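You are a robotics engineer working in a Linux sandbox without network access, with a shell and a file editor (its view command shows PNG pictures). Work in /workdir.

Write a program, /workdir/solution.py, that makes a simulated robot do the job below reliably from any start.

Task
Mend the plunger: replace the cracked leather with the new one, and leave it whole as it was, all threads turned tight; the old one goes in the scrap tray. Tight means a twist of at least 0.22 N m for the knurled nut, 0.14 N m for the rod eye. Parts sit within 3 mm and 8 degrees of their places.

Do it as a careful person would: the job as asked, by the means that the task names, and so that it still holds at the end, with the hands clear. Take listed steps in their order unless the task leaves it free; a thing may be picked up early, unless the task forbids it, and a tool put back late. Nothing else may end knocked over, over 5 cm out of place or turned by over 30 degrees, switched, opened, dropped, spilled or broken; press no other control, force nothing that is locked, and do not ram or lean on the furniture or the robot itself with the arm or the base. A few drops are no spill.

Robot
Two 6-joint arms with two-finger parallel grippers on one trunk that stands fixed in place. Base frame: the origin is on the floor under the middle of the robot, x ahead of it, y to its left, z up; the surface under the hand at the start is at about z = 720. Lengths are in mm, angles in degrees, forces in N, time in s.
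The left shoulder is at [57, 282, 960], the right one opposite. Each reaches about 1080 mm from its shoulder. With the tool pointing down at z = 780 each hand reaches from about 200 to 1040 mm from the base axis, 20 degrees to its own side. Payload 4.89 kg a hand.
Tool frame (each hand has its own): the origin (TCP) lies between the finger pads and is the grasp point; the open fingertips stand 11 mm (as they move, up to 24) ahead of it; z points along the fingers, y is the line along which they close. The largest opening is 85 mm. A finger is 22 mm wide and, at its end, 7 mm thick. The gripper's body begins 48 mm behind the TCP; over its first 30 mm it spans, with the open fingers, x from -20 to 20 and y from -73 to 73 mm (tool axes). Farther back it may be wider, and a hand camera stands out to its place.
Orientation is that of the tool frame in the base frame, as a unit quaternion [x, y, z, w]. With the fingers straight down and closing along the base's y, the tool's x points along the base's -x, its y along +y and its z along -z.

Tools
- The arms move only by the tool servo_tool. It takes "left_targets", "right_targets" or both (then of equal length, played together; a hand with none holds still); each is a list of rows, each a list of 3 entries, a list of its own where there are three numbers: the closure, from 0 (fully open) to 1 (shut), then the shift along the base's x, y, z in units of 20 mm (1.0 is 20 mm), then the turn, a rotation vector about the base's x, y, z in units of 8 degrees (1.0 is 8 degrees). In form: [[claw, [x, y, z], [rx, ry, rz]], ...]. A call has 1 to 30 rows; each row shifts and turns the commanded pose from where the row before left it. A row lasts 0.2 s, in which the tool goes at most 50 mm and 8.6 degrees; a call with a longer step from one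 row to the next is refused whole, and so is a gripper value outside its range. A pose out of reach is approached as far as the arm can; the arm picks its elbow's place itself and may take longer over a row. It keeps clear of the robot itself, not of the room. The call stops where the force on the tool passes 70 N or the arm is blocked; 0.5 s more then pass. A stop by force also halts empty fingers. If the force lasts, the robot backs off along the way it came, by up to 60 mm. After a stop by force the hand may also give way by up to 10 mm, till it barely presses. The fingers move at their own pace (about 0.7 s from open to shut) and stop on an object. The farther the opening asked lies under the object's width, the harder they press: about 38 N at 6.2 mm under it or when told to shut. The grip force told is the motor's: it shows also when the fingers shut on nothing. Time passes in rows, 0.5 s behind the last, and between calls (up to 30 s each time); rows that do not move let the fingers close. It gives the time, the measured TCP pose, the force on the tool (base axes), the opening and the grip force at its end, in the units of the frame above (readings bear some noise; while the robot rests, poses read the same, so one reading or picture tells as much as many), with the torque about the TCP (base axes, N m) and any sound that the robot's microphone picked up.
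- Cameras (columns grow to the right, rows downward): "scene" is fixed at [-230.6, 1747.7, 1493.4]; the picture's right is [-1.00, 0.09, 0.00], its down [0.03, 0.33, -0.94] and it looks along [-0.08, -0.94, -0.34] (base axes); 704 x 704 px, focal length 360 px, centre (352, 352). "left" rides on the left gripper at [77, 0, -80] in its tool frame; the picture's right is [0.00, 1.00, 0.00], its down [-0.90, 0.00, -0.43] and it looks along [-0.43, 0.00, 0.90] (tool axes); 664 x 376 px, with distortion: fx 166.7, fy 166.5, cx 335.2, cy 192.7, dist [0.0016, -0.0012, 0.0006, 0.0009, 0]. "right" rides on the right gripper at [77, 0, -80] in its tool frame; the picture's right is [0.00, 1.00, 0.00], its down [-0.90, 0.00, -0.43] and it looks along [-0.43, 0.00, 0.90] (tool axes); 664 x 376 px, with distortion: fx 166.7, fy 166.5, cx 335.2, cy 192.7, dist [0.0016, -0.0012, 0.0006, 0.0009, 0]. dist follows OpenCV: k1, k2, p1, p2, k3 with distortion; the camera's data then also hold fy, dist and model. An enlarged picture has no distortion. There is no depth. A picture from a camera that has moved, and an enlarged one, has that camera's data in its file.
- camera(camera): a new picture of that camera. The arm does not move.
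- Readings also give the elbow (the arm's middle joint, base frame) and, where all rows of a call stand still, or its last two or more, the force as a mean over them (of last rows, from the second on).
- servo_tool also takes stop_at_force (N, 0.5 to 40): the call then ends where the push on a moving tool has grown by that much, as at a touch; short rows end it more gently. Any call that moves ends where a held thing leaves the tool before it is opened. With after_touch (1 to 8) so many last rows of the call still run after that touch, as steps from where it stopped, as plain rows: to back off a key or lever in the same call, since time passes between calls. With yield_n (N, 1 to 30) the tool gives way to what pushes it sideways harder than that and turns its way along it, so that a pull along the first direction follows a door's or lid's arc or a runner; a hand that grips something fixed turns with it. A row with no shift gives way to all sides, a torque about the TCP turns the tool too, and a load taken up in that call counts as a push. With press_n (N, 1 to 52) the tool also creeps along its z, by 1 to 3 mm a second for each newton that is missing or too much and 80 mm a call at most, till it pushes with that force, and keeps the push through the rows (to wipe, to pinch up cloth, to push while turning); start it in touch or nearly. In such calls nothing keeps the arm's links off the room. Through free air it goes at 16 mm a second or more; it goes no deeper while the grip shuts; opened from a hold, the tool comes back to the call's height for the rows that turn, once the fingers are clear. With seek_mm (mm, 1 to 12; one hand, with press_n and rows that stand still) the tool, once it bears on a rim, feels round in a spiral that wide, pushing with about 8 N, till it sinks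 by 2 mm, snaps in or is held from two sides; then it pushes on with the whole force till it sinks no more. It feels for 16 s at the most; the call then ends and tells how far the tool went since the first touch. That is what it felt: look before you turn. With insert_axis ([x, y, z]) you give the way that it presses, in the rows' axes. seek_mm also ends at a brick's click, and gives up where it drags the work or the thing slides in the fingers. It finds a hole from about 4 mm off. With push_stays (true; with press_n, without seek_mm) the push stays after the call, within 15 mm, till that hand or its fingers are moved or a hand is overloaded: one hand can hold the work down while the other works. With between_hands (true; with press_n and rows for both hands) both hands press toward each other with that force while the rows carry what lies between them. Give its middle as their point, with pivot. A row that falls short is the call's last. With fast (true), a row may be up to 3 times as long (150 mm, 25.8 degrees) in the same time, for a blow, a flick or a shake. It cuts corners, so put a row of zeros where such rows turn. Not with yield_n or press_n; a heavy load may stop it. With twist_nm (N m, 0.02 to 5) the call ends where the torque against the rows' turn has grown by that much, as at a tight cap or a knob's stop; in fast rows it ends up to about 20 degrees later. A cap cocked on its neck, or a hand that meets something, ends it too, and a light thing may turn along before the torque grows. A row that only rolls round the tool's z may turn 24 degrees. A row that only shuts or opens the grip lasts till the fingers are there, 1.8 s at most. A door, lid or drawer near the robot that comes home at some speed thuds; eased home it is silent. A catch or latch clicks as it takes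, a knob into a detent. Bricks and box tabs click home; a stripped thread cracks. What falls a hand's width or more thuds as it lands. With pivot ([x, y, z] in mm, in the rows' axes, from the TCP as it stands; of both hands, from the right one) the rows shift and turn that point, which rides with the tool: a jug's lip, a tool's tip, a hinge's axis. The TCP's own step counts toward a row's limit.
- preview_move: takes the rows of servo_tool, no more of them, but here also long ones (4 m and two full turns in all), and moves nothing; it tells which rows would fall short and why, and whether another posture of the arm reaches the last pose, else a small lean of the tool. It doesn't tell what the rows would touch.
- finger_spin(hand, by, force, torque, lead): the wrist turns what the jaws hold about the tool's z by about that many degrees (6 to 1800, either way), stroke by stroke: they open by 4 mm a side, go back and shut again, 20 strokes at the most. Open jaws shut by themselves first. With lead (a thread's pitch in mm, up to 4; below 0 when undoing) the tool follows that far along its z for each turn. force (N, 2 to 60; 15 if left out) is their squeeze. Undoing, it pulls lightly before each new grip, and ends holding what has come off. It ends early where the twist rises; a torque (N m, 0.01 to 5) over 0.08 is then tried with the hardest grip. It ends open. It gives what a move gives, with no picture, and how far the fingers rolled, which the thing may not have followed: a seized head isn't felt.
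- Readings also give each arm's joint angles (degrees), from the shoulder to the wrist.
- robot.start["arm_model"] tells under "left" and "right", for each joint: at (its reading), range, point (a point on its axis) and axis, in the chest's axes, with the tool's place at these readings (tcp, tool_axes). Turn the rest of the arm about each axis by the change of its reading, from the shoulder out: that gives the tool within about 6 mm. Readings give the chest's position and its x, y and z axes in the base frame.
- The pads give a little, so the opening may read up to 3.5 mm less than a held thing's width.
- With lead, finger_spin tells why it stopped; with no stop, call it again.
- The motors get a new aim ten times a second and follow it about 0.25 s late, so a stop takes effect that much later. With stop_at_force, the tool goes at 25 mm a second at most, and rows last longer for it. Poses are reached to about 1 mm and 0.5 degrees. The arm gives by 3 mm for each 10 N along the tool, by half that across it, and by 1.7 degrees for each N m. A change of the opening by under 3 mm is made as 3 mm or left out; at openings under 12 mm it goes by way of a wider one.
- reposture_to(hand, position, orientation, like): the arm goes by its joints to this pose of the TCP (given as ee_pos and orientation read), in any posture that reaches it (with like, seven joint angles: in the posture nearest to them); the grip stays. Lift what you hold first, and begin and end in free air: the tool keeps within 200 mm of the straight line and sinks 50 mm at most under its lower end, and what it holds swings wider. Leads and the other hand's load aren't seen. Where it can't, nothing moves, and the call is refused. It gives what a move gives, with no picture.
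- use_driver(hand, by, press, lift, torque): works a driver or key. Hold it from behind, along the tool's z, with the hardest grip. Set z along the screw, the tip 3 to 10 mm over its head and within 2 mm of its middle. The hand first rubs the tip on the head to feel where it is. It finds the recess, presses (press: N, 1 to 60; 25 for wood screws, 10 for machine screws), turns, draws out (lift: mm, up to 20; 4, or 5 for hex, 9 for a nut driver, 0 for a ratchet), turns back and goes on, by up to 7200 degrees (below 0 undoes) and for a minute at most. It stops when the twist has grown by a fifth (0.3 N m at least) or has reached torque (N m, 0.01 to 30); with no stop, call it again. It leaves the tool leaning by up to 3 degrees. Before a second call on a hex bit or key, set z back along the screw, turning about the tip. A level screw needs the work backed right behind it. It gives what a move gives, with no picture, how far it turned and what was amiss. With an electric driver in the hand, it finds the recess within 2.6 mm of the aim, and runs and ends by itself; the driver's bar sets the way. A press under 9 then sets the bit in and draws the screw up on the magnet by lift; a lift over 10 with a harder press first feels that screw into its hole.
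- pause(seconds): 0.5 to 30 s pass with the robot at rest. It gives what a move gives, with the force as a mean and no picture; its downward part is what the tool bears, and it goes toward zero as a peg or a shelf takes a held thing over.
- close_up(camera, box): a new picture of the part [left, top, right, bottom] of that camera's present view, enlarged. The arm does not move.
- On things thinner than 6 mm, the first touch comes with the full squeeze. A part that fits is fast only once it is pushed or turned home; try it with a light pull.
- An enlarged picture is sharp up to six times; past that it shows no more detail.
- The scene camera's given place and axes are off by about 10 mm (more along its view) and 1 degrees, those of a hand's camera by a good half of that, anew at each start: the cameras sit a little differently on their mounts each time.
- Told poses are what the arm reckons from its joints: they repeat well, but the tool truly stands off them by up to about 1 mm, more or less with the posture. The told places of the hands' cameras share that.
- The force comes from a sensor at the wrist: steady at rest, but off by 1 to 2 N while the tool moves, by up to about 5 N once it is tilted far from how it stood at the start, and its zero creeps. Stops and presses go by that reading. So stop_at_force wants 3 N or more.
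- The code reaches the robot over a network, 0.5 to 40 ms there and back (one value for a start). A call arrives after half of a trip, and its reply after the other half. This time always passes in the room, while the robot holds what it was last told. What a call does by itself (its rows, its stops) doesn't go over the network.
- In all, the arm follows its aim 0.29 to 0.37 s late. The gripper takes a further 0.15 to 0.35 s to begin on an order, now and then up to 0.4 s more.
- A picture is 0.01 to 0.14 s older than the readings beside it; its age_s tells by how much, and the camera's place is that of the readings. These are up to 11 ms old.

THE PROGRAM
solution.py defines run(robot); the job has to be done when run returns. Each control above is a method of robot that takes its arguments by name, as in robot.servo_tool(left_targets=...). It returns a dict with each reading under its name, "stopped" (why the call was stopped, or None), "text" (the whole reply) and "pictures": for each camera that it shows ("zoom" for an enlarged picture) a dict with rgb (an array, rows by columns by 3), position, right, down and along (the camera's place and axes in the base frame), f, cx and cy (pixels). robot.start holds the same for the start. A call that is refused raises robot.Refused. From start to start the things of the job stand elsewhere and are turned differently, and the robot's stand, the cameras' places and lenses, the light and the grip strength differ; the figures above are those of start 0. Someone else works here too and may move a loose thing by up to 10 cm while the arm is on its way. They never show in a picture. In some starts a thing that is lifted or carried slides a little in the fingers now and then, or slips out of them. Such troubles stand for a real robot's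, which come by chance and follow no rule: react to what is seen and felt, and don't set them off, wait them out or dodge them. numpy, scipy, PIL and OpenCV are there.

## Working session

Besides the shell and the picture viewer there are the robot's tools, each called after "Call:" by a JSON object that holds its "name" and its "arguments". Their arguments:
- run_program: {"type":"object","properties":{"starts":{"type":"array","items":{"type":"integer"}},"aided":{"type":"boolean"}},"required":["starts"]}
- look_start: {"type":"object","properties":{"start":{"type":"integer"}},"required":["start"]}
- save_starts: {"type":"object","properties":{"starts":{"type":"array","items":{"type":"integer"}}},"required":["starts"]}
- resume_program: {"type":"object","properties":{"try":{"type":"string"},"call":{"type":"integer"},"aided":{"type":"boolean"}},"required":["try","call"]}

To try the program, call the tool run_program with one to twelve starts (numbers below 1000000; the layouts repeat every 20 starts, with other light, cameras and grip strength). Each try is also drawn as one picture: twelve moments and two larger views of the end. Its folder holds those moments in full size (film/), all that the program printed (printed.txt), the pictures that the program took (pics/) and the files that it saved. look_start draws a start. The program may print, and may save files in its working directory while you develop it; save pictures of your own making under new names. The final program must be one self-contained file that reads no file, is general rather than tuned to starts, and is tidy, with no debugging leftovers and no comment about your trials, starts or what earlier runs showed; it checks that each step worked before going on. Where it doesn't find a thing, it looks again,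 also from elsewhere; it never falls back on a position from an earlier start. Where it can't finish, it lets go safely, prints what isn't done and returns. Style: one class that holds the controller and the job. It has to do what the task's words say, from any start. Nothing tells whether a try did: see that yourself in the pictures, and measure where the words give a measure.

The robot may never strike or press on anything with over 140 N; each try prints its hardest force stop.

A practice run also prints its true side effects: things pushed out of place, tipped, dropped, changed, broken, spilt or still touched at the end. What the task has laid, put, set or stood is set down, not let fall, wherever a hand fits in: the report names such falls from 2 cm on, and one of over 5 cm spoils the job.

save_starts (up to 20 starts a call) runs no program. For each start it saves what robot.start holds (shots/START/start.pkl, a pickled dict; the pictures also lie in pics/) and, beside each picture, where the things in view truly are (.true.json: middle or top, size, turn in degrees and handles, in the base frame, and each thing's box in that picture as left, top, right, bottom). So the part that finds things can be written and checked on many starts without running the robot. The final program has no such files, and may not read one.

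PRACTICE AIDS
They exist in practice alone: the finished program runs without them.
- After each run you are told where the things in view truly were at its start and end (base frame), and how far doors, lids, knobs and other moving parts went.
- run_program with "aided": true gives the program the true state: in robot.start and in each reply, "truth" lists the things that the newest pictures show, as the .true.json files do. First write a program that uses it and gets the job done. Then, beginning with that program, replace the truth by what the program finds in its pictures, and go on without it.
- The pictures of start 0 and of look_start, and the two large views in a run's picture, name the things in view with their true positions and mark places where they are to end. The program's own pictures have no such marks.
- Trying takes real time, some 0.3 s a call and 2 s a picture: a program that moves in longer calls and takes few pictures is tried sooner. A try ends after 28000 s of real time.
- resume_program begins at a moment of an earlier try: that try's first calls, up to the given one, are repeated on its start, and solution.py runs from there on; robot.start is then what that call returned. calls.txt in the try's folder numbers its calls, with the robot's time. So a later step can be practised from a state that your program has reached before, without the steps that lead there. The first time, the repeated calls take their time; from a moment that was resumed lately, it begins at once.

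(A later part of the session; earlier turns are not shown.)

```bash
cd /workdir; sed -n 1,420p dev/p3_job.py
```

```text
# ---------------------------------------------------------------- the job

BENCH_HEIGHT, BOARD_HEIGHT = 720.0, 10.0
ABOVE_LEATHER = (FOLLOWER, NUT, DISC, WEIGHT, EYE)
THREAD_TURNS = 6
BENCH, ROD = "bench", "rod"
REST = {"left": np.array([430.0, 330, 1150, 0, 0]), "right": np.array([430.0, -330, 1150, 0, 0])}
SPACE_RANGES = np.arange(272, 1092, 4), np.arange(-728, 732, 4), BENCH_HEIGHT + np.arange(-8, 292, 4)
CLEAR_OF_TRUNK = 310
BLOCKED = 50.0
FAIR_FIT, GOOD_FIT = 0.45, 0.62
EMPTY_GRIP = 7.5


class PlungerJob:
    """The controller of both arms, which work in turn, and the steps of the job."""

    def __init__(self, robot):
        self.robot, self.state = robot, robot.start
        self.arms = [make_arm(side, robot.start) for side in ("right", "left")]
        self.bench = BENCH_HEIGHT
        self.things, self.tight = {}, set()
        self.hold = self.board = self.ring_heading = None
        self.zero = np.zeros(6)
        self.taken = np.zeros((0, 3))
        self.space = grid(*(steps[2::5] for steps in SPACE_RANGES))
        self.empty = np.zeros(self.space.shape[:3], bool)
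        for arm in self.arms:
            self.arm = arm
            self.note_empty(self.masked(make_view(robot.start["pictures"][arm.side], arm.mount)))

    # ------------------------------------------------------------ readings and moves

    def read(self, name):
        return np.array(self.state[f"{self.arm.side}_{name}"], float)

    def tool_axes(self):
        return Rotation.from_quat(self.read("orientation")).as_matrix()

    def pose(self):
        axes = self.tool_axes()
        rough = bearing_of(self.arm, self.read("joint angles"))
        bearing = rough + off_multiple(heading(axes[:, 1]) - 90 - rough, 360)
        return np.r_[self.read("ee_pos"), bearing, np.degrees(np.arctan2(axes[2, 0], -axes[2, 2]))]

    def load(self):
        """Force and torque on the tool, less what was read before the last grip."""
        return np.r_[self.read("ft_force"), self.read("moment")] - self.zero

    def room(self, way):
        """How far the wrist can still roll: anticlockwise from above if way is 1, clockwise if -1."""
        roll = self.read("joint angles")[-1] * np.sign(self.arm.axes[5, 2])
        return np.abs(self.arm.range[5]).min() - 7 - way * roll

    def send(self, steps, **options):
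        """Play steps of (shift, turn) and tell whether they were stopped. A held part is kept track of."""
        rows = [[self.arm.claw, (step[:3] / 20).tolist(), (step[3:] / 8).tolist()] for step in np.array(steps, float)]
        for first in range(0, len(rows), 30):
            self.state = self.robot.servo_tool(**{self.arm.side + "_targets": rows[first:first + 30]}, **options)
            if self.hold:
                hold, thing = self.hold, self.things[self.hold.name]
                thing.place, thing.axes = self.read("ee_pos") + self.tool_axes() @ hold.place, self.tool_axes() @ hold.axes
                if self.read("opening") < hold.width - EMPTY_GRIP or "left the tool" in (self.state["stopped"] or ""):
                    self.hold = None
                    raise InterruptedError(f"the {hold.name} slipped out of the fingers")
            if self.state["stopped"]:
                return True
        return False

    def glide(self, goal, exact=False, retreat=True):
        """Go straight to a pose through free air, and back again if the way is barred."""
        start = self.pose()
        change = goal - start
        count = int(max(np.linalg.norm(change[:3]) / (28 if self.hold else 45), np.linalg.norm(change[3:]) / 8)) + 1
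        path = np.linspace(start, goal, count + 1)
        axes = np.concatenate([[self.tool_axes()], frames(path[1:])])
        turns = Rotation.from_matrix(axes[1:] @ axes[:-1].transpose(0, 2, 1)).as_rotvec(degrees=True)
        stopped = self.send(np.c_[np.diff(path[:, :3], axis=0), turns])
        miss = np.abs(self.pose() - goal).max()
        if stopped or miss > 6:
            if retreat:
                self.glide(start, retreat=False)
            raise InterruptedError(f"the {self.arm.side} hand did not get where it was sent")
        if exact and miss > 0.6:
            self.glide(goal)

    def travel(self, goal):
        """Go to a pose straight, or else by the least detour upward and toward the trunk that is clear."""
        start, ways = self.pose(), []
        narrow, wide = sorted([self.read("opening"), self.hold.width if self.hold else 85 * (1 - self.arm.claw)])
        for up, inward in sorted(product(range(0, 391, 30), (0, 100)), key=sum):
            corners = np.array([start, start, goal, goal])
            corners[1:3, 2] = np.maximum(corners[1:3, 2], min(start[2], goal[2]) + up)
            corners[1:3, 0] -= inward
            legs = zip(corners, corners[1:])
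            path = np.vstack([np.linspace(p, q, int(np.abs(q - p).max() / 12) + 1) for p, q in legs])
            costs = self.crowding(self.arm, path, narrow, wide, carried=self.hold, margin=2)
            away = np.minimum(np.abs(path - start).max(1), np.abs(path - goal).max(1))
            ways.append((np.max(costs[away > 20], initial=0), up + inward, corners))
            if ways[-1][0] < 0.2:
                break
        crowded, _, corners = min(ways, key=lambda way: way[0] + 0.002 * way[1])
        if crowded >= BLOCKED:
            raise InterruptedError(f"the {self.arm.side} hand has no free way")
        for corner in corners[1:]:
            if np.abs(corner - self.pose()).max() > 2:
                self.glide(corner)

    def sink(self, depth, beyond=0.0, tight_at=np.inf):
        """Go down by feel, slowly at the end and where it is tight; tell whether something was touched."""
        marks, end = [0.0], max(depth, 0) + beyond
        while marks[-1] < end:
            marks.append(marks[-1] + (1.5 if depth - marks[-1] < 9 else 2 if abs(tight_at - marks[-1]) < 9 else 5))
        steps = np.diff(np.minimum(marks, end))
        return self.send([[0, 0, -step, 0, 0, 0] for step in steps], stop_at_force=3.5)

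    def rise(self, height):
        """Go up by feel."""
        count = int(height / 5) + 1
        if height > 1 and self.send([[0, 0, height / count, 0, 0, 0]] * count, stop_at_force=12):
            raise InterruptedError("something holds the hand down")

    def roll(self, degrees, lead=0.0, pace=23.5, still=0, **options):
        """Turn about the vertical, rising by lead for each turn anticlockwise; tell whether it was stopped."""
        count = int(abs(degrees) / pace) + 1
        step = np.array([0, 0, lead / 360, 0, 0, 1]) * degrees / count
        return self.send([step] * count + [np.zeros(6)] * still, **options)

    def open_to(self, opening):
        self.hold, self.arm.claw = None, float(np.clip(1 - opening / 85, 0, 1))
        self.send([np.zeros(6)])

    def grip(self, thing, width):
        """Shut the fingers on a thing that lies between them; on a leather less hard, as it squashes."""
        self.zero += self.load()
        self.open_to(width - 9 if thing.name in (OLD, NEW) else 0)
        if not -EMPTY_GRIP < self.read("opening") - width < 5:
            self.open_to(width + 18)
            raise InterruptedError(f"the fingers missed the {thing.name}")
        self.hold = self.in_tool(thing, self.read("ee_pos"), self.tool_axes(), width)
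        self.hold.place[1] -= middle(self.hold)[1]

    @staticmethod
    def in_tool(thing, tcp, axes, width):
        """A thing as a hand in this pose holds it."""
        hold = body(thing.name, (thing.place - tcp) @ axes, axes.T @ thing.axes)
        hold.width = width
        return hold

    def use(self, arm):
        """Make this the working arm, with the other at rest and the plunger measured by its camera."""
        if arm is not self.arm:
            self.travel(REST[self.arm.side])
            self.arm = arm
            if arm.rod is not None:
                self.adopt(arm.rod)
        if arm.rod is None:
            self.calibrate()

    # ------------------------------------------------------------ room to move

    def obstacles(self, arm, skip):
        """Points on known things, on whatever else stands on the bench, and on the resting arm."""
        solid = np.logical_and.accumulate(~self.empty, axis=2)
        front_edge = int(np.median(self.empty[:, :, 0].argmax(0)))
        solid[:front_edge + 3] = False
        for thing in self.things.values():
            solid[apart(self.space[:, :, 0], thing.place) < thing.kind.size + 25] = False
        inner = np.all([np.roll(solid, step, axis) for step in (-1, 1) for axis in range(3)], axis=0)
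        points = [self.space[solid & ~inner & (self.space[..., 2] > self.bench + 10)], self.taken]
        points += [surface(thing) for thing in self.others(skip)]
        if self.board is not None:
            top = grid(*[np.arange(-70, 71, 7)] * 2, [0]).reshape(-1, 3)
            points.append(self.board + top[np.linalg.norm(top, axis=1) < 72])
        other = self.arms[arm is self.arms[0]]
        rest = REST[other.side]
        spine = np.vstack([postures(other, rest[None])[1][0], rest[:3] + np.outer([30, 80], UP)])
        points.append((spine[:, None] + 65 * unit(grid(*[(-1, 0, 1)] * 3).reshape(-1, 3))).reshape(-1, 3))
        return np.vstack(points)

    def crowding(self, arm, poses, narrow, wide, skip=None, carried=None, margin=1):
        """For each pose: 0 with room all round, more near things, BLOCKED or more where it cannot be taken."""
        tree = cKDTree(self.obstacles(arm, carried.name if carried else skip))
        spare, links = postures(arm, poses)
        boxes, costs = hand_boxes(narrow, wide), np.full(len(poses), np.inf)
        wanted = margin * np.array([room for _, _, room in boxes] + [25, 12])
        for k in np.flatnonzero((spare > 4) & (poses[:, 0] > CLEAR_OF_TRUNK)):
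            tcp, axes = poses[k, :3], frames(poses[k])
            near = np.vstack([tree.data[tree.query_ball_point(tcp - 50 * axes[:, 2], 150)] - tcp, [[0, 0, 999]]]) @ axes
            folded = np.c_[near[:, 0], np.abs(near[:, 1]), near[:, 2]]
            gaps = [min(box_gaps(folded, low, high), (box_corners(low, high) @ axes[2]).min() + tcp[2] - self.bench)
                    for low, high, _ in boxes]
            gaps += [tree.query(links[k], distance_upper_bound=100)[0].min() - 50, np.inf]
            if carried:
                skin = carried.kind.skin
                gaps[-1] = box_gaps((near - carried.place) @ carried.axes, skin.min(0), skin.max(0))
            costs[k] = (np.maximum(1 - np.array(gaps) / wanted, 0) ** 2).sum() + BLOCKED * (min(gaps) < 0.3)
        return costs + 0.3 * np.maximum(1 - spare / 20, 0) ** 2

    def free_spot(self, name):
        """A place on the bench near the stand, with room round it."""
        stand = self.things[STAND].place
        spots = stand + grid(np.arange(-280, 41, 20), np.arange(-280, 281, 20), [0]).reshape(-1, 3)
        points = self.obstacles(self.arm, name)
        room = cKDTree(points[points[:, 2] < self.bench + 200, :2]).query(spots[:, :2])[0]
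        return spots[np.argmin(apart(spots, stand) + 0.4 * spots[:, 0] + 8 * np.maximum(85 - room, 0))]

    # ------------------------------------------------------------ seeing

    def masked(self, view):
        """Mark the fingers and what they hold in a view."""
        tcp, axes, opening = self.read("ee_pos"), self.tool_axes(), float(self.read("opening"))
        for (low, high, _), ahead in zip(hand_boxes(opening, opening), (2, 4, 18)):
            corners = box_corners(np.subtract(low, 2), np.add(high, (2, 2, ahead)))
            for side in (-1, 1):
                hide(view, corners * [1, side, 1] @ axes.T + tcp)
        if self.hold:
            hide(view, surface(self.things[self.hold.name]))
        return view

    def note_empty(self, view):
        """Take the bench's tone from a view. Where wood shows, the space before it is empty."""
        self.arm.wood = wood_tone(view, self.space[:, :, 0])
        pixels = project(view, self.space.reshape(-1, self.space.shape[2], 3))
        wood = (sample(bare_wood(view, self.arm.wood), pixels) > 0) & shown(view, pixels)
        self.empty |= wood.reshape(self.empty.shape) & seen_from_above(view, self.space)

    def overview(self):
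        side = self.arm.side
        view = self.masked(make_view(self.robot.camera(camera=side)["pictures"][side], self.arm.mount))
        self.note_empty(view)
        return view

    def close_up(self, group, margin):
        """An enlarged picture of some bodies, or None if they are not in view."""
        arm, axes = self.arm, self.tool_axes()
        camera = SimpleNamespace(told_eye=self.read("ee_pos") + axes @ arm.camera_place, told_axes=axes @ arm.camera_axes,
                                 lens=arm.lens, mount=arm.mount)
        pixels = project(camera, np.vstack([surface(thing) for thing in group]))
        size, centre = np.array(arm.shape[::-1]), np.median(pixels, axis=0)
        if np.any(centre < 5) or np.any(centre > size - 5):
            return None
        margin *= pixels_per_mm(camera, middle(group[0]))
        box = np.clip([pixels.min(0) - margin, pixels.max(0) + margin], 0, size)
        reply = self.robot.close_up(camera=arm.side, box=[int(edge) for edge in box.ravel()])
        return make_view(reply["pictures"]["zoom"], arm.mount)

    def look_at(self, target, elevation, distance, bearing):
        """Aim the camera at a point from about this bearing; tell whether it could be brought there."""
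        poses = grid([0], [0], [0], bearing + np.arange(-180, 181, 20), [elevation - 65]).reshape(-1, 5)
        poses[:, :3] = target - frames(poses) @ (self.arm.camera_place + distance * self.arm.camera_axes[:, 2])
        costs = self.crowding(self.arm, poses, 85, 85) + 0.01 * np.abs(poses[:, 3] - bearing)
        if costs.min() >= BLOCKED:
            return False
        self.arm.claw = 0.0
        try:
            self.travel(poses[costs.argmin()])
        except InterruptedError:
            return False
        return True

    def around_rod(self, thing, within=6.0):
        stand = self.things.get(STAND)
        return (stand is not None and thing.kind.seat > 0 and apart(thing.place, stand.place) < within
                and thing.place[2] > stand.place[2] + 45)

    def lies_on(self, name, place):
        """Whether a place is over the stand's base or the tray."""
        thing = self.things.get(name)
        return thing is not None and np.all(np.abs((place - thing.place) @ thing.axes)[:2] < thing.kind.skin.max(0)[:2])

    def resting(self, name, spot, ways):
        """A thing at a spot in each of these attitudes, on whatever may be under it there."""
        floors = [self.bench]
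        if KINDS[name].seat:
            floors = [self.bench + 24 * self.lies_on(STAND, spot) + 4 * self.lies_on(TRAY, spot)]
        if name == NEW or self.board is not None and apart(spot, self.board) < 70:
            floors.append(self.bench + BOARD_HEIGHT)
        return [laid(name, axes, np.r_[spot[:2], floor]) for floor in floors for axes in ways]

    def others(self, name):
        return [thing for thing in self.things.values() if thing.name != name]

    def match(self, views, guess, reach):
        """Fit a guess to the views and tell how well it suits them."""
        others = self.others(guess.name)
        if self.around_rod(guess):
            share = fit(views, [guess], ON_ROD, reach, others) * self.around_rod(guess, 5.0)
        else:
            share = fit(views, [guess], SLIDING, reach, others)
            if guess.kind.seat and 0.25 < share < GOOD_FIT:
                leaning = body(guess.name, guess.place, guess.axes)
                better = fit(views, [leaning], LOOSE, 4, others) - 0.15
                if better > share and lowest(leaning) > self.bench - 4:
                    guess.place, guess.axes, share = leaning.place, leaning.axes, better
        return share * (colour_match(views[-1], guess, others, self.arm.wood) > 0.02)

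    def best_guess(self, guesses, reach, earlier=()):
        """Photograph the place of some guesses and give the one that suits it, if any does."""
        view = self.close_up(guesses, reach + 4)
        if view is None:
            return None
        views = [*earlier, self.masked(view)]
        for guess in guesses:
            guess.view, guess.score = view, self.match(views, guess, reach) - 0.06 * (slant(guess.axes) > 12)
        best = max(guesses, key=lambda guess: guess.score)
        return best if best.score > FAIR_FIT else None

    def attitudes(self, name):
        """The ways in which a thing may have come to rest."""
        part = KINDS[name]
        ways = [turn(UP, yaw) for yaw in range(0, part.period or 1, 20)]
        if part.seat:
            whole = part.sided or name == OLD
            ways += [turn(UP, yaw) @ turn(LEFT, 90) for yaw in range(0, 360 if whole else 180, 24)]
            ways += [turn(AHEAD, 180)] * (whole and not part.period)
        return ways

    def see_again(self, name):
        """Look for a thing at its last place, or anywhere along the rod, from where the hand is."""
        known, part = self.things.get(name), KINDS[name]
        if known and self.around_rod(known, 70):
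            self.check_stand()
            heights = np.arange(part.seat, KINDS[STAND].height, THREAD_TURNS * part.pitch or 12)
            ways = [turn(UP, heading(known.axes[:, 0]) + yaw) for yaw in range(0, part.period or 1, 30)]
            stand = self.things[STAND].place
            return self.best_guess([body(name, stand + UP * z, axes) for z in heights for axes in ways], 7)
        if known and lowest(known) < self.bench + 40:
            return self.best_guess(self.resting(name, middle(known), [squared(known.axes)]), 15)
        return None

    def search(self, name, ruled_out=()):
        """Look for a thing by its colour on the bench in view, first near its last place; give the best match."""
        view, best = self.overview(), None
        plane = grid(*SPACE_RANGES[:2], [self.bench + min(KINDS[name].height / 2, 20)])[:, :, 0]
        bench = cv2.morphologyEx(np.uint8(self.empty[:, :, 0]), cv2.MORPH_CLOSE, np.ones((9, 9)))
        odds = np.kron(bench, np.ones((5, 5))) * seen_from_above(view, plane)
        if name in self.things:
            odds /= 1 + (apart(plane, self.things[name].place) / 200) ** 2
        for place in ruled_out:
            odds[apart(plane, place) < 30] = 0
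        for spot in islice(coloured_spots(view, name, self.arm.wood, plane, odds, self.others(name)), 4):
            found = self.best_guess(self.resting(name, spot, self.attitudes(name)), 20)
            if found and (best is None or found.score > best.score):
                best = found
            if best and best.score > GOOD_FIT:
                break
        return best

    def confirm(self, found):
        """Look at a newly found part from near by, as one picture can deceive."""
        if not found.kind.seat:
            return found
        aside = 90 if apart(self.pose(), found.place) < 150 else 0
        if not self.look_at(middle(found), 60, 240, off_multiple(self.pose()[3] + aside, 180)):
            return None
        self.overview()
        guesses = self.resting(found.name, middle(found), [found.axes, *self.attitudes(found.name)])
        return self.best_guess(guesses, 12, [found.view])

    def adopt(self, found):
        """Take a thing's place as known. What is on the rod goes with the stand."""
        if found.name == STAND and STAND in self.things:
            group = self.plunger()
            return move_rigidly(group, found.place - group[0].place, found.axes @ group[0].axes.T)
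        if self.around_rod(found):
            seat = self.things[STAND].place + UP * found.kind.seat
            found.place = seat if found.place[2] < seat[2] + 4 else np.r_[seat[:2], found.place[2]]
            found.axes = turn(UP, heading(found.axes[:, 0]))
        if found.name == NEW and abs(lowest(found) - self.bench - BOARD_HEIGHT) < 3:
            self.board = np.r_[found.place[:2], self.bench + BOARD_HEIGHT]
        self.things[found.name] = found

    def plunger(self):
        held = self.hold and self.things[self.hold.name]
        return [self.things[STAND]] + [thing for thing in self.things.values() if self.around_rod(thing) and thing is not held]

    def viewpoints(self, name):
        """Bring the camera to one view after another: of a thing's last place, then of the whole bench."""
        known, views = self.things.get(name), []
        if known and self.around_rod(known, 70):
            target = self.things[STAND].place + 95 * UP
            views += [(target, 42, 250, bearing) for bearing in (0, 100, -100)]
        if known:
            target = np.r_[known.place[:2], self.bench]
            views += [(target, 60, 260, 0), (target, 70, 440, 0), (target, 60, 300, 120), (target, 60, 300, -120)]
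        else:
            yield
        views += [(np.array([x, y, self.bench]), 70, 440, 0) for y in (0, -280, 280) for x in (720, 520)]
        for view in views:
            if self.look_at(*view):
                yield

    def find(self, name):
        """Look for a thing till it is seen, with the other hand too."""
        found = name in self.things and not self.around_rod(self.things[name], 70) and self.see_again(name)
        if found:
            return self.adopt(found)
        for arm in sorted(self.arms, key=lambda arm: arm is not self.arm):
            if arm is not self.arm and STAND in self.things:
                self.use(arm)
            ruled_out = []
            for _ in self.viewpoints(name):
                found = self.see_again(name)
                if not found and (seen := self.search(name, ruled_out)):
                    ruled_out.append(middle(seen))
                    found = self.confirm(seen)
                if found:
                    return self.adopt(found)
        raise RuntimeError(f"the {name} is nowhere to be seen")

    def calibrate(self):
        """Find the plunger's place and the camera's seat on the hand together, from several sides."""
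        group, views = self.plunger(), []
        for view in ((68, 330, 0), (60, 240, 110), (85, 260, -110), (42, 250, 0)):
            if self.look_at(group[0].place + 95 * UP, *view):
                self.overview()
                views.append(self.masked(self.close_up(group, 20)))
        for reach in (20, 3):
```

```bash
cd /workdir; sed -n 421,821p dev/p3_job.py
```

```text
            share = fit(views, group, np.diag([20, 20, 10, 0, 0, 0.1]), reach, mount_play=MOUNT_PLAY)
        if len(views) < 3 or share < FAIR_FIT:
            self.arm.mount[:] = 0
            raise InterruptedError("the plunger could not be measured")
        if abs(group[0].place[2] - self.bench) < 4:
            move_rigidly(group, UP * (self.bench - group[0].place[2]), np.eye(3))
            fit(views, group, SLIDING, 3, mount_play=MOUNT_PLAY)
        self.bench = group[0].place[2]
        self.arm.rod = body(STAND, group[0].place, group[0].axes)

    def check_stand(self):
        """Make sure that the stand is still where it was measured."""
        found = self.see_again(STAND) or self.search(STAND)
        if found and found.score > GOOD_FIT and apart(found.place, self.things[STAND].place) > 3.5:
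            self.adopt(found)
            for arm in self.arms:
                arm.rod = None

    def check_tray(self):
        """See where the tray is now."""
        found = self.see_again(TRAY) or self.search(TRAY)
        if not found:
            raise InterruptedError("the tray is not where it was seen")
        self.adopt(found)

    def check_hold(self):
        """See whether the held part has slid in the fingers. The dark eye does not show well enough for that."""
        thing, axes, width = self.things[self.hold.name], self.tool_axes(), self.hold.width
        if thing.name == EYE:
            return
        squash = axes @ np.diag([1, self.read("opening") / width, 1]) @ axes.T
        guess = body(thing.name, thing.place, squash @ thing.axes)
        freedom = np.kron(np.eye(2), axes) * [5, 0.5, 8, 0.003, 0.15, 0.003]
        share = fit([self.close_up([guess], 16)], [guess], freedom, 12)
        guess.axes = Rotation.from_matrix(np.linalg.solve(squash, guess.axes)).as_matrix()
        slid = np.linalg.norm(surface(guess) - surface(thing), axis=1).max()
        if share > GOOD_FIT and slid > 4:
            thing.place, thing.axes = guess.place, guess.axes
            self.hold = self.in_tool(thing, self.read("ee_pos"), axes, width)

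    # ------------------------------------------------------------ choosing grips

    @staticmethod
    def grasp(thing, bearing, angle):
        """The pose that grips a thing at this angle to its axis, and the width between the fingers."""
        part, foot, axis = thing.kind, thing.place, thing.axes[:, 2]
        if axis[2] < -0.5:
            foot, axis = foot + axis * part.height, -axis
        lean = np.degrees(np.arctan2(axis @ turn(UP, bearing)[:, 0], axis[2]))
        pose = np.array([0, 0, 0, bearing, lean + angle])
        axes, height = frames(pose), part.grip if abs(lean) < 30 else part.height / 4
        width = np.ptp(surface(thing)[part.skin[:, 2] > height] @ axes[:, 1])
        aside = -7 * np.clip(angle / 30, -1, 1)
        point = foot + axis * (height + (11 - abs(aside)) * abs(np.sin(np.radians(angle))))
        pose[:3] = point - axes @ [aside, 0, fingertip(width)]
        corner = pose[2] + fingertip(width) * axes[2, 2] - 11 * abs(axes[2, 0])
        pose[2] += max(lowest(thing) + 2 - corner, 0)
        return pose, width

    def descent(self, arm, poses, top, width, name):
        """The worst crowding for a hand that comes down from a height to each of these poses."""
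        above = np.c_[poses[:, :2], np.broadcast_to(top, len(poses)), poses[:, 3:]]
        return self.crowding(arm, np.vstack([poses, above]), width, width + 18, name).reshape(2, -1).max(0)

    def clear_height(self, place):
        """The height that fingertips or a carried part must keep at a place to be clear of all parts."""
        near_rod = apart(place, self.things[STAND].place) < 50
        return self.bench + (KINDS[STAND].height + 10 if near_rod else KINDS[EYE].height)

    def destination(self, name, goal):
        """Where the foot of a part first comes to rest."""
        if goal == ROD:
            return self.things[STAND].place + UP * (KINDS[name].seat + THREAD_TURNS * KINDS[name].pitch)
        return self.things[TRAY].place + 4 * UP if goal == TRAY else self.free_spot(name)

    @staticmethod
    def releases(hold, tilt, spot, bearings):
        """Poses that rest a held part squarely on a spot, at about this tilt."""
        axis = frames(np.array([0, 0, 0, 0, tilt])) @ hold.axes[:, 2]
        tilt -= off_multiple(np.degrees(np.arctan2(axis[0], axis[2])), 90)
        axes = frames(np.array([0, 0, 0, 0, tilt]))
        level = body(hold.name, axes @ hold.place, axes @ hold.axes)
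        foot = np.r_[middle(level)[:2], lowest(level)]
        return np.array([[*(spot - turn(UP, bearing) @ foot), bearing, tilt] for bearing in bearings])

    def best_release(self, arm, hold, tilt, goal, spot, bearing):
        """The pose with most room in which to set a held part down, and how crowded it is."""
        bearings, screwed = np.arange(-240, 241, 15), goal == ROD and hold.kind.pitch
        if screwed and hold.kind.period:
            ring = heading(frames(np.array([0, 0, 0, 0, tilt])) @ hold.axes[:, 0])
            bearings = self.ring_heading - ring + np.arange(-540, 541, hold.kind.period)
        poses = self.releases(hold, tilt, spot, bearings)
        top = poses[:, 2] + self.clear_height(spot) + 15 - spot[2]
        costs = np.max([self.descent(arm, poses + [0, 0, 3, -turned, 0], top, hold.width, hold.name)
                        for turned in ((0, 90) if screwed else (0,))], axis=0)
        costs += 0.0006 * np.abs(bearings - bearing)
        return costs.min(), poses[costs.argmin()]

    def plan(self, name, goal):
        """The best arm, bearing and angle with which to take a part to its goal, and the tilt to end with."""
        thing, spot, plans = self.things[name], self.destination(name, goal), []
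        tipped = abs(thing.axes[2, 2]) < np.cos(np.radians(12))
        first = heading(thing.axes[:, 2]) if tipped else heading(thing.axes[:, 0]) + 90
        bearings = first + np.arange(-540, 541, 180 if tipped or thing.kind.period else 15)
        bearings = bearings[np.abs(bearings) < 250]
        screwed = thing.kind.pitch and self.around_rod(thing)
        overturned = thing.kind.sided and thing.axes[2, 2] < -0.5
        angles = (0,) if screwed or thing.kind.pitch and goal == ROD else (0, 17, -17, 35, -35, 48, -48)
        for arm in self.arms:
            now = self.pose()[3] if arm is self.arm else 0
            for angle in angles[-2:] if overturned else angles:
                poses, widths = map(np.array, zip(*(self.grasp(thing, bearing, angle) for bearing in bearings)))
                costs = self.descent(arm, poses, self.hover_height(thing) + 20, widths[0], name)
                costs += BLOCKED * (np.abs(poses[:, 4]) > 60)
                costs += 0.0006 * np.abs(bearings - now) + 0.001 * bearings * bool(screwed)
                best = costs.argmin()
                if costs[best] < BLOCKED:
                    tilt = angle - 90 * np.sign(angle) * overturned
                    hold = self.in_tool(thing, poses[best, :3], frames(poses[best]), widths[best])
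                    cost = costs[best] + self.best_release(arm, hold, tilt, goal, spot, bearings[best])[0]
                    cost += 0.004 * abs(angle) + 0.6 * (arm is not self.arm)
                    plans.append(SimpleNamespace(cost=cost, arm=arm, bearing=bearings[best], angle=angle, tilt=tilt))
        return min((plan for plan in plans if plan.cost < BLOCKED), key=lambda plan: plan.cost, default=None)

    # ------------------------------------------------------------ threads

    def comes_free(self):
        """Pull lightly at the held part; tell whether it follows."""
        self.send([[0, 0, 4, 0, 0, 0]] + [np.zeros(6)] * 3)
        free = self.load()[2] > -3.5
        if not free:
            self.send([[0, 0, -4, 0, 0, 0]])
        return free

    def regrip(self, way, turns, slack):
        """Let go of a part that is this many turns up its thread, roll back and grip it again.

        The jaws may meet the eye's ring up to slack degrees askew and turn it on; that is given.
        """
        thing, width = self.things[self.hold.name], self.hold.width
        part, back, gained = thing.kind, self.room(-way), 0.0
        if part.period:
            whole = (back + slack) // part.period * part.period
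            back, gained = min(back, whole), max(whole - back, 0)
        goal = self.pose()[3] - way * back
        thing.place = self.things[STAND].place + UP * (part.seat + part.pitch * np.clip(turns, 0, THREAD_TURNS))
        thing.axes = turn(UP, goal + 90 if part.period else 0)
        self.open_to(max(width + 12, 42))
        self.roll(goal - self.pose()[3])
        self.glide(self.grasp(thing, goal, 0)[0] + [0, 0, 1.5 * (way < 0), 0, 0])
        self.grip(thing, width)
        return gained

    def unscrew(self):
        """Turn the held part up its thread till it comes free."""
        thing = self.things[self.hold.name]
        turns = (thing.place[2] - self.bench - thing.kind.seat) / thing.kind.pitch
        self.tight.discard(thing.name)
        for _ in range(2 * THREAD_TURNS):
            stroke = self.room(1)
            if self.roll(stroke, thing.kind.pitch, twist_nm=1.2):
                raise InterruptedError(f"the {thing.name} will not turn")
            turns += stroke / 360
            if turns > THREAD_TURNS - 0.5 and self.comes_free():
                return
            turns += self.regrip(1, turns, 25) / 360
        raise InterruptedError(f"the {thing.name} does not come off its thread")

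    def start_thread(self):
        """Press the held part on its thread and turn till a pull shows that it has caught; give the turn."""
        for _ in range(3):
            thing, stroke = self.things[self.hold.name], min(90, self.room(-1))
            self.send([[0, 0, -2.5, 0, 0, 0]])
            pivot = (thing.place - self.read("ee_pos")).tolist()
            cocked = self.roll(-stroke, thing.kind.pitch, pace=8, pivot=pivot, twist_nm=0.25)
            self.send([[0, 0, 2.5, 0, 0, 0]])
            if not cocked and not self.comes_free():
                return stroke
            if cocked or self.room(-1) < 30:
                break
            self.sink(4, 6)
        raise InterruptedError(f"the {self.hold.name} does not catch on its thread")

    def screw_down(self):
        """Run the held part down its thread and turn it tight."""
        name, part = self.hold.name, self.hold.kind
        left = 360 * THREAD_TURNS - self.start_thread()
        left -= self.regrip(-1, left / 360, 25)
        while left > -540:
            if self.room(-1) < 20:
                left -= self.regrip(-1, left / 360, 25 if left > 90 else 0)
            before = self.pose()[3]
            if left > 60:
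                snug = self.roll(-min(self.room(-1), left - 45), part.pitch, twist_nm=0.2)
            else:
                snug = self.roll(-min(self.room(-1), 75), part.pitch, pace=3, twist_nm=0.1)
            tight = snug and self.tighten()
            left -= before - self.pose()[3]
            if tight and left > 270:
                raise InterruptedError(f"the {name} jams before it is home")
            if tight:
                return self.tight.add(name)
        raise InterruptedError(f"the {name} does not get tight")

    def tighten(self):
        """Turn on in small steps, reading the twist at rest; tell whether the thread is well past tight.

        It ends at the thread's stop, or 30 degrees after it got tight, as the fingers may slide at the stop.
        """
        needed, twists, past_tight = self.hold.kind.twist, [0.0, 0.0], 0
        while self.room(-1) > 2 and len(twists) < 50:
            self.roll(-3 if twists[-1] < needed and not past_tight else -1.5, still=2)
            twists.append(self.load()[5])
            steady = np.median(twists[-3:])
            past_tight += past_tight > 0 or steady > 1.3 * needed
            if past_tight > 20 or twists[-1] > 2.4 * needed and steady > needed:
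                return True
            if not past_tight and len(twists) > 6 and max(twists[-4:]) < 0.4 * needed:
                break
        return False

    # ------------------------------------------------------------ taking and putting

    def hover_height(self, thing):
        """The height of the TCP from which the hand comes down on a thing."""
        return max(surface(thing)[:, 2].max(), self.clear_height(thing.place) - 10) + 45

    def take(self, name, plan):
        """Grip a part, free it from its thread and lift it clear."""
        self.use(plan.arm)
        thing = self.things[name]
        pose, width = self.grasp(thing, plan.bearing, plan.angle)
        level = self.hover_height(thing)
        self.arm.claw = float(np.clip(1 - max(width + 18, 42) / 85, 0, 1))
        self.travel(np.r_[pose[:2], level, pose[3:]])
        was = middle(thing)
        if self.around_rod(thing):
            self.check_stand()
        else:
            thing = self.best_guess(self.resting(name, was, [thing.axes]), 10, [thing.view])
        if thing is None or apart(middle(thing), was) > 15:
            raise InterruptedError(f"the {name} is not where it was seen")
        self.adopt(thing)
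        pose, width = self.grasp(thing, plan.bearing, plan.angle)
        self.glide(np.r_[pose[:2], level - 8, pose[3:]], exact=True)
        if self.sink(self.pose()[2] - pose[2]):
            raise InterruptedError(f"the fingers met something beside the {name}")
        self.grip(thing, width)
        if self.around_rod(thing) and thing.kind.pitch:
            self.unscrew()
        self.lift()
        self.check_hold()

    def lift(self):
        """Raise the held part off the rod, or off what it rests on."""
        thing = self.things[self.hold.name]
        self.rise(self.clear_height(thing.place) - lowest(thing) if self.around_rod(thing) else 12)

    def put(self, goal, tilt):
        """Carry the held part to its goal, lower it till it rests, screw it down if need be and let go."""
        name = self.hold.name
        spot = self.destination(name, goal)
        crowded, pose = self.best_release(self.arm, self.hold, tilt, goal, spot, self.pose()[3])
        if crowded >= BLOCKED:
            raise InterruptedError(f"there is no room to set the {name} down")
        above = np.array([0, 0, self.clear_height(spot) + 15 - spot[2], 0, 0])
        self.travel(pose + above)
        self.check_hold()
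        if goal == ROD:
            self.check_stand()
        elif goal == TRAY:
            self.check_tray()
        spot = spot if goal == BENCH else self.destination(name, goal)
        pose = self.releases(self.hold, tilt, spot, [pose[3]])[0]
        if apart(pose, self.pose()) > 15:
            self.travel(pose + above)
        self.glide(pose + above - [0, 0, 4, 0, 0], exact=True)
        self.lower(spot, goal == ROD)
        if goal == ROD and KINDS[name].pitch:
            self.screw_down()
        self.release()

    def lower(self, spot, on_rod):
        """Lower the held part till it rests at a spot's height, feeling for the rod where it catches."""
        thing = self.things[self.hold.name]
        tip = self.bench + KINDS[STAND].height - 3 if on_rod else np.inf
        for _ in range(4):
            if not self.sink(lowest(thing) - spot[2], 12, tight_at=lowest(thing) - tip):
                continue
            if lowest(thing) > spot[2] + 6:
                self.check_hold()
            if lowest(thing) < spot[2] + 6:
                return
            if not on_rod:
                self.taken = np.vstack([self.taken, spot])
                break
            self.send([np.zeros(6)] * 3, press_n=6, seek_mm=6, insert_axis=[0, 0, -1])
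            self.send([[0, 0, 3.5, 0, 0, 0]])
        raise InterruptedError(f"the {thing.name} does not go down to its place")

    def release(self):
        """Open the fingers and draw the hand up clear."""
        thing = self.things[self.hold.name]
        self.open_to(max(self.hold.width + 14, 42))
        self.rise(self.hover_height(thing) - self.pose()[2])

    def let_go(self):
        """After trouble: set down what is still held, and bring the open hand up clear."""
        if not self.hold:
            self.open_to(max(self.read("opening"), 42))
            return self.rise(self.clear_height(self.pose()) + 45 - self.pose()[2])
        thing = self.things[self.hold.name]
        if thing.kind.pitch and self.around_rod(thing) and not self.comes_free():
            return self.release()
        try:
            self.lift()
            self.put(BENCH, self.pose()[4])
        finally:
            if self.hold:
                self.sink(lowest(thing) - self.bench, 10)
                self.release()

    def is_at(self, thing, goal):
        if goal == ROD:
            seated = self.around_rod(thing) and thing.place[2] < self.bench + thing.kind.seat + 1
            return seated and (thing.name in self.tight or not thing.kind.pitch)
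        if goal == TRAY:
            return self.lies_on(TRAY, middle(thing)) and lowest(thing) < self.bench + 10
        return slant(thing.axes) < 12 and apart(thing.place, self.things[STAND].place) > 100

    def persist(self, step, *arguments):
        """Repeat a step till it tells that its aim is reached."""
        for _ in range(10):
            try:
                if step(*arguments):
                    return
            except (InterruptedError, self.robot.Refused) as trouble:
                print(f"Trying again: {trouble}.")
                try:
                    self.let_go()
                except (InterruptedError, self.robot.Refused) as trouble:
                    print(f"Then {trouble}.")
        raise RuntimeError("it has been tried too often")

    def bring(self, name, goal):
        """Look where a part is; tell whether that is its goal, and if not, move it there or toward it."""
        self.use(self.arm)
        self.find(name)
        thing = self.things[name]
        if self.is_at(thing, goal):
            return True
        if name == EYE and self.ring_heading is None:
            self.ring_heading = heading(thing.axes[:, 0])
        if goal == TRAY:
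            self.find(TRAY)
        for _ in chain([None], self.viewpoints(name)):
            self.overview()
            for aim in (goal, BENCH) if slant(thing.axes) < 12 or goal == TRAY else (BENCH,):
                plan = self.plan(name, aim)
                if plan:
                    self.take(name, plan)
                    self.put(aim, plan.tilt)
                    return False
        raise RuntimeError(f"no hand can get at the {name}")

    # ------------------------------------------------------------ the whole

    def survey(self):
        """Rest one arm, and find the plunger, the tray and the new leather."""
        self.arm = self.arms[1]
        self.travel(REST[self.arm.side])
        self.find(STAND)
        stand = self.things[STAND]
        for name in (OLD, *ABOVE_LEATHER):
            self.things[name] = body(name, stand.place + UP * KINDS[name].seat, stand.axes)
        self.calibrate()
        self.look_at(stand.place, 68, 440, 0)
        self.find(TRAY)
        self.find(NEW)
        return True

    def mend(self):
        steps = [(name, BENCH) for name in reversed(ABOVE_LEATHER)] + [(OLD, TRAY)]
        steps += [(name, ROD) for name in (NEW, *ABOVE_LEATHER)] + [(OLD, TRAY)]
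        try:
            self.persist(self.survey)
            while steps:
                self.persist(self.bring, *steps[0])
                steps.pop(0)
            print("The plunger is mended, and the old leather lies in the scrap tray.")
        except RuntimeError as reason:
            print(f"Giving up: {reason}. Not done:", "; ".join(f"{name} to the {goal}" for name, goal in steps))
        try:
            self.travel(REST[self.arm.side])
        except (InterruptedError, self.robot.Refused) as trouble:
            print(f"The hand stays where it is: {trouble}.")


def run(robot):
    PlungerJob(robot).mend()
```

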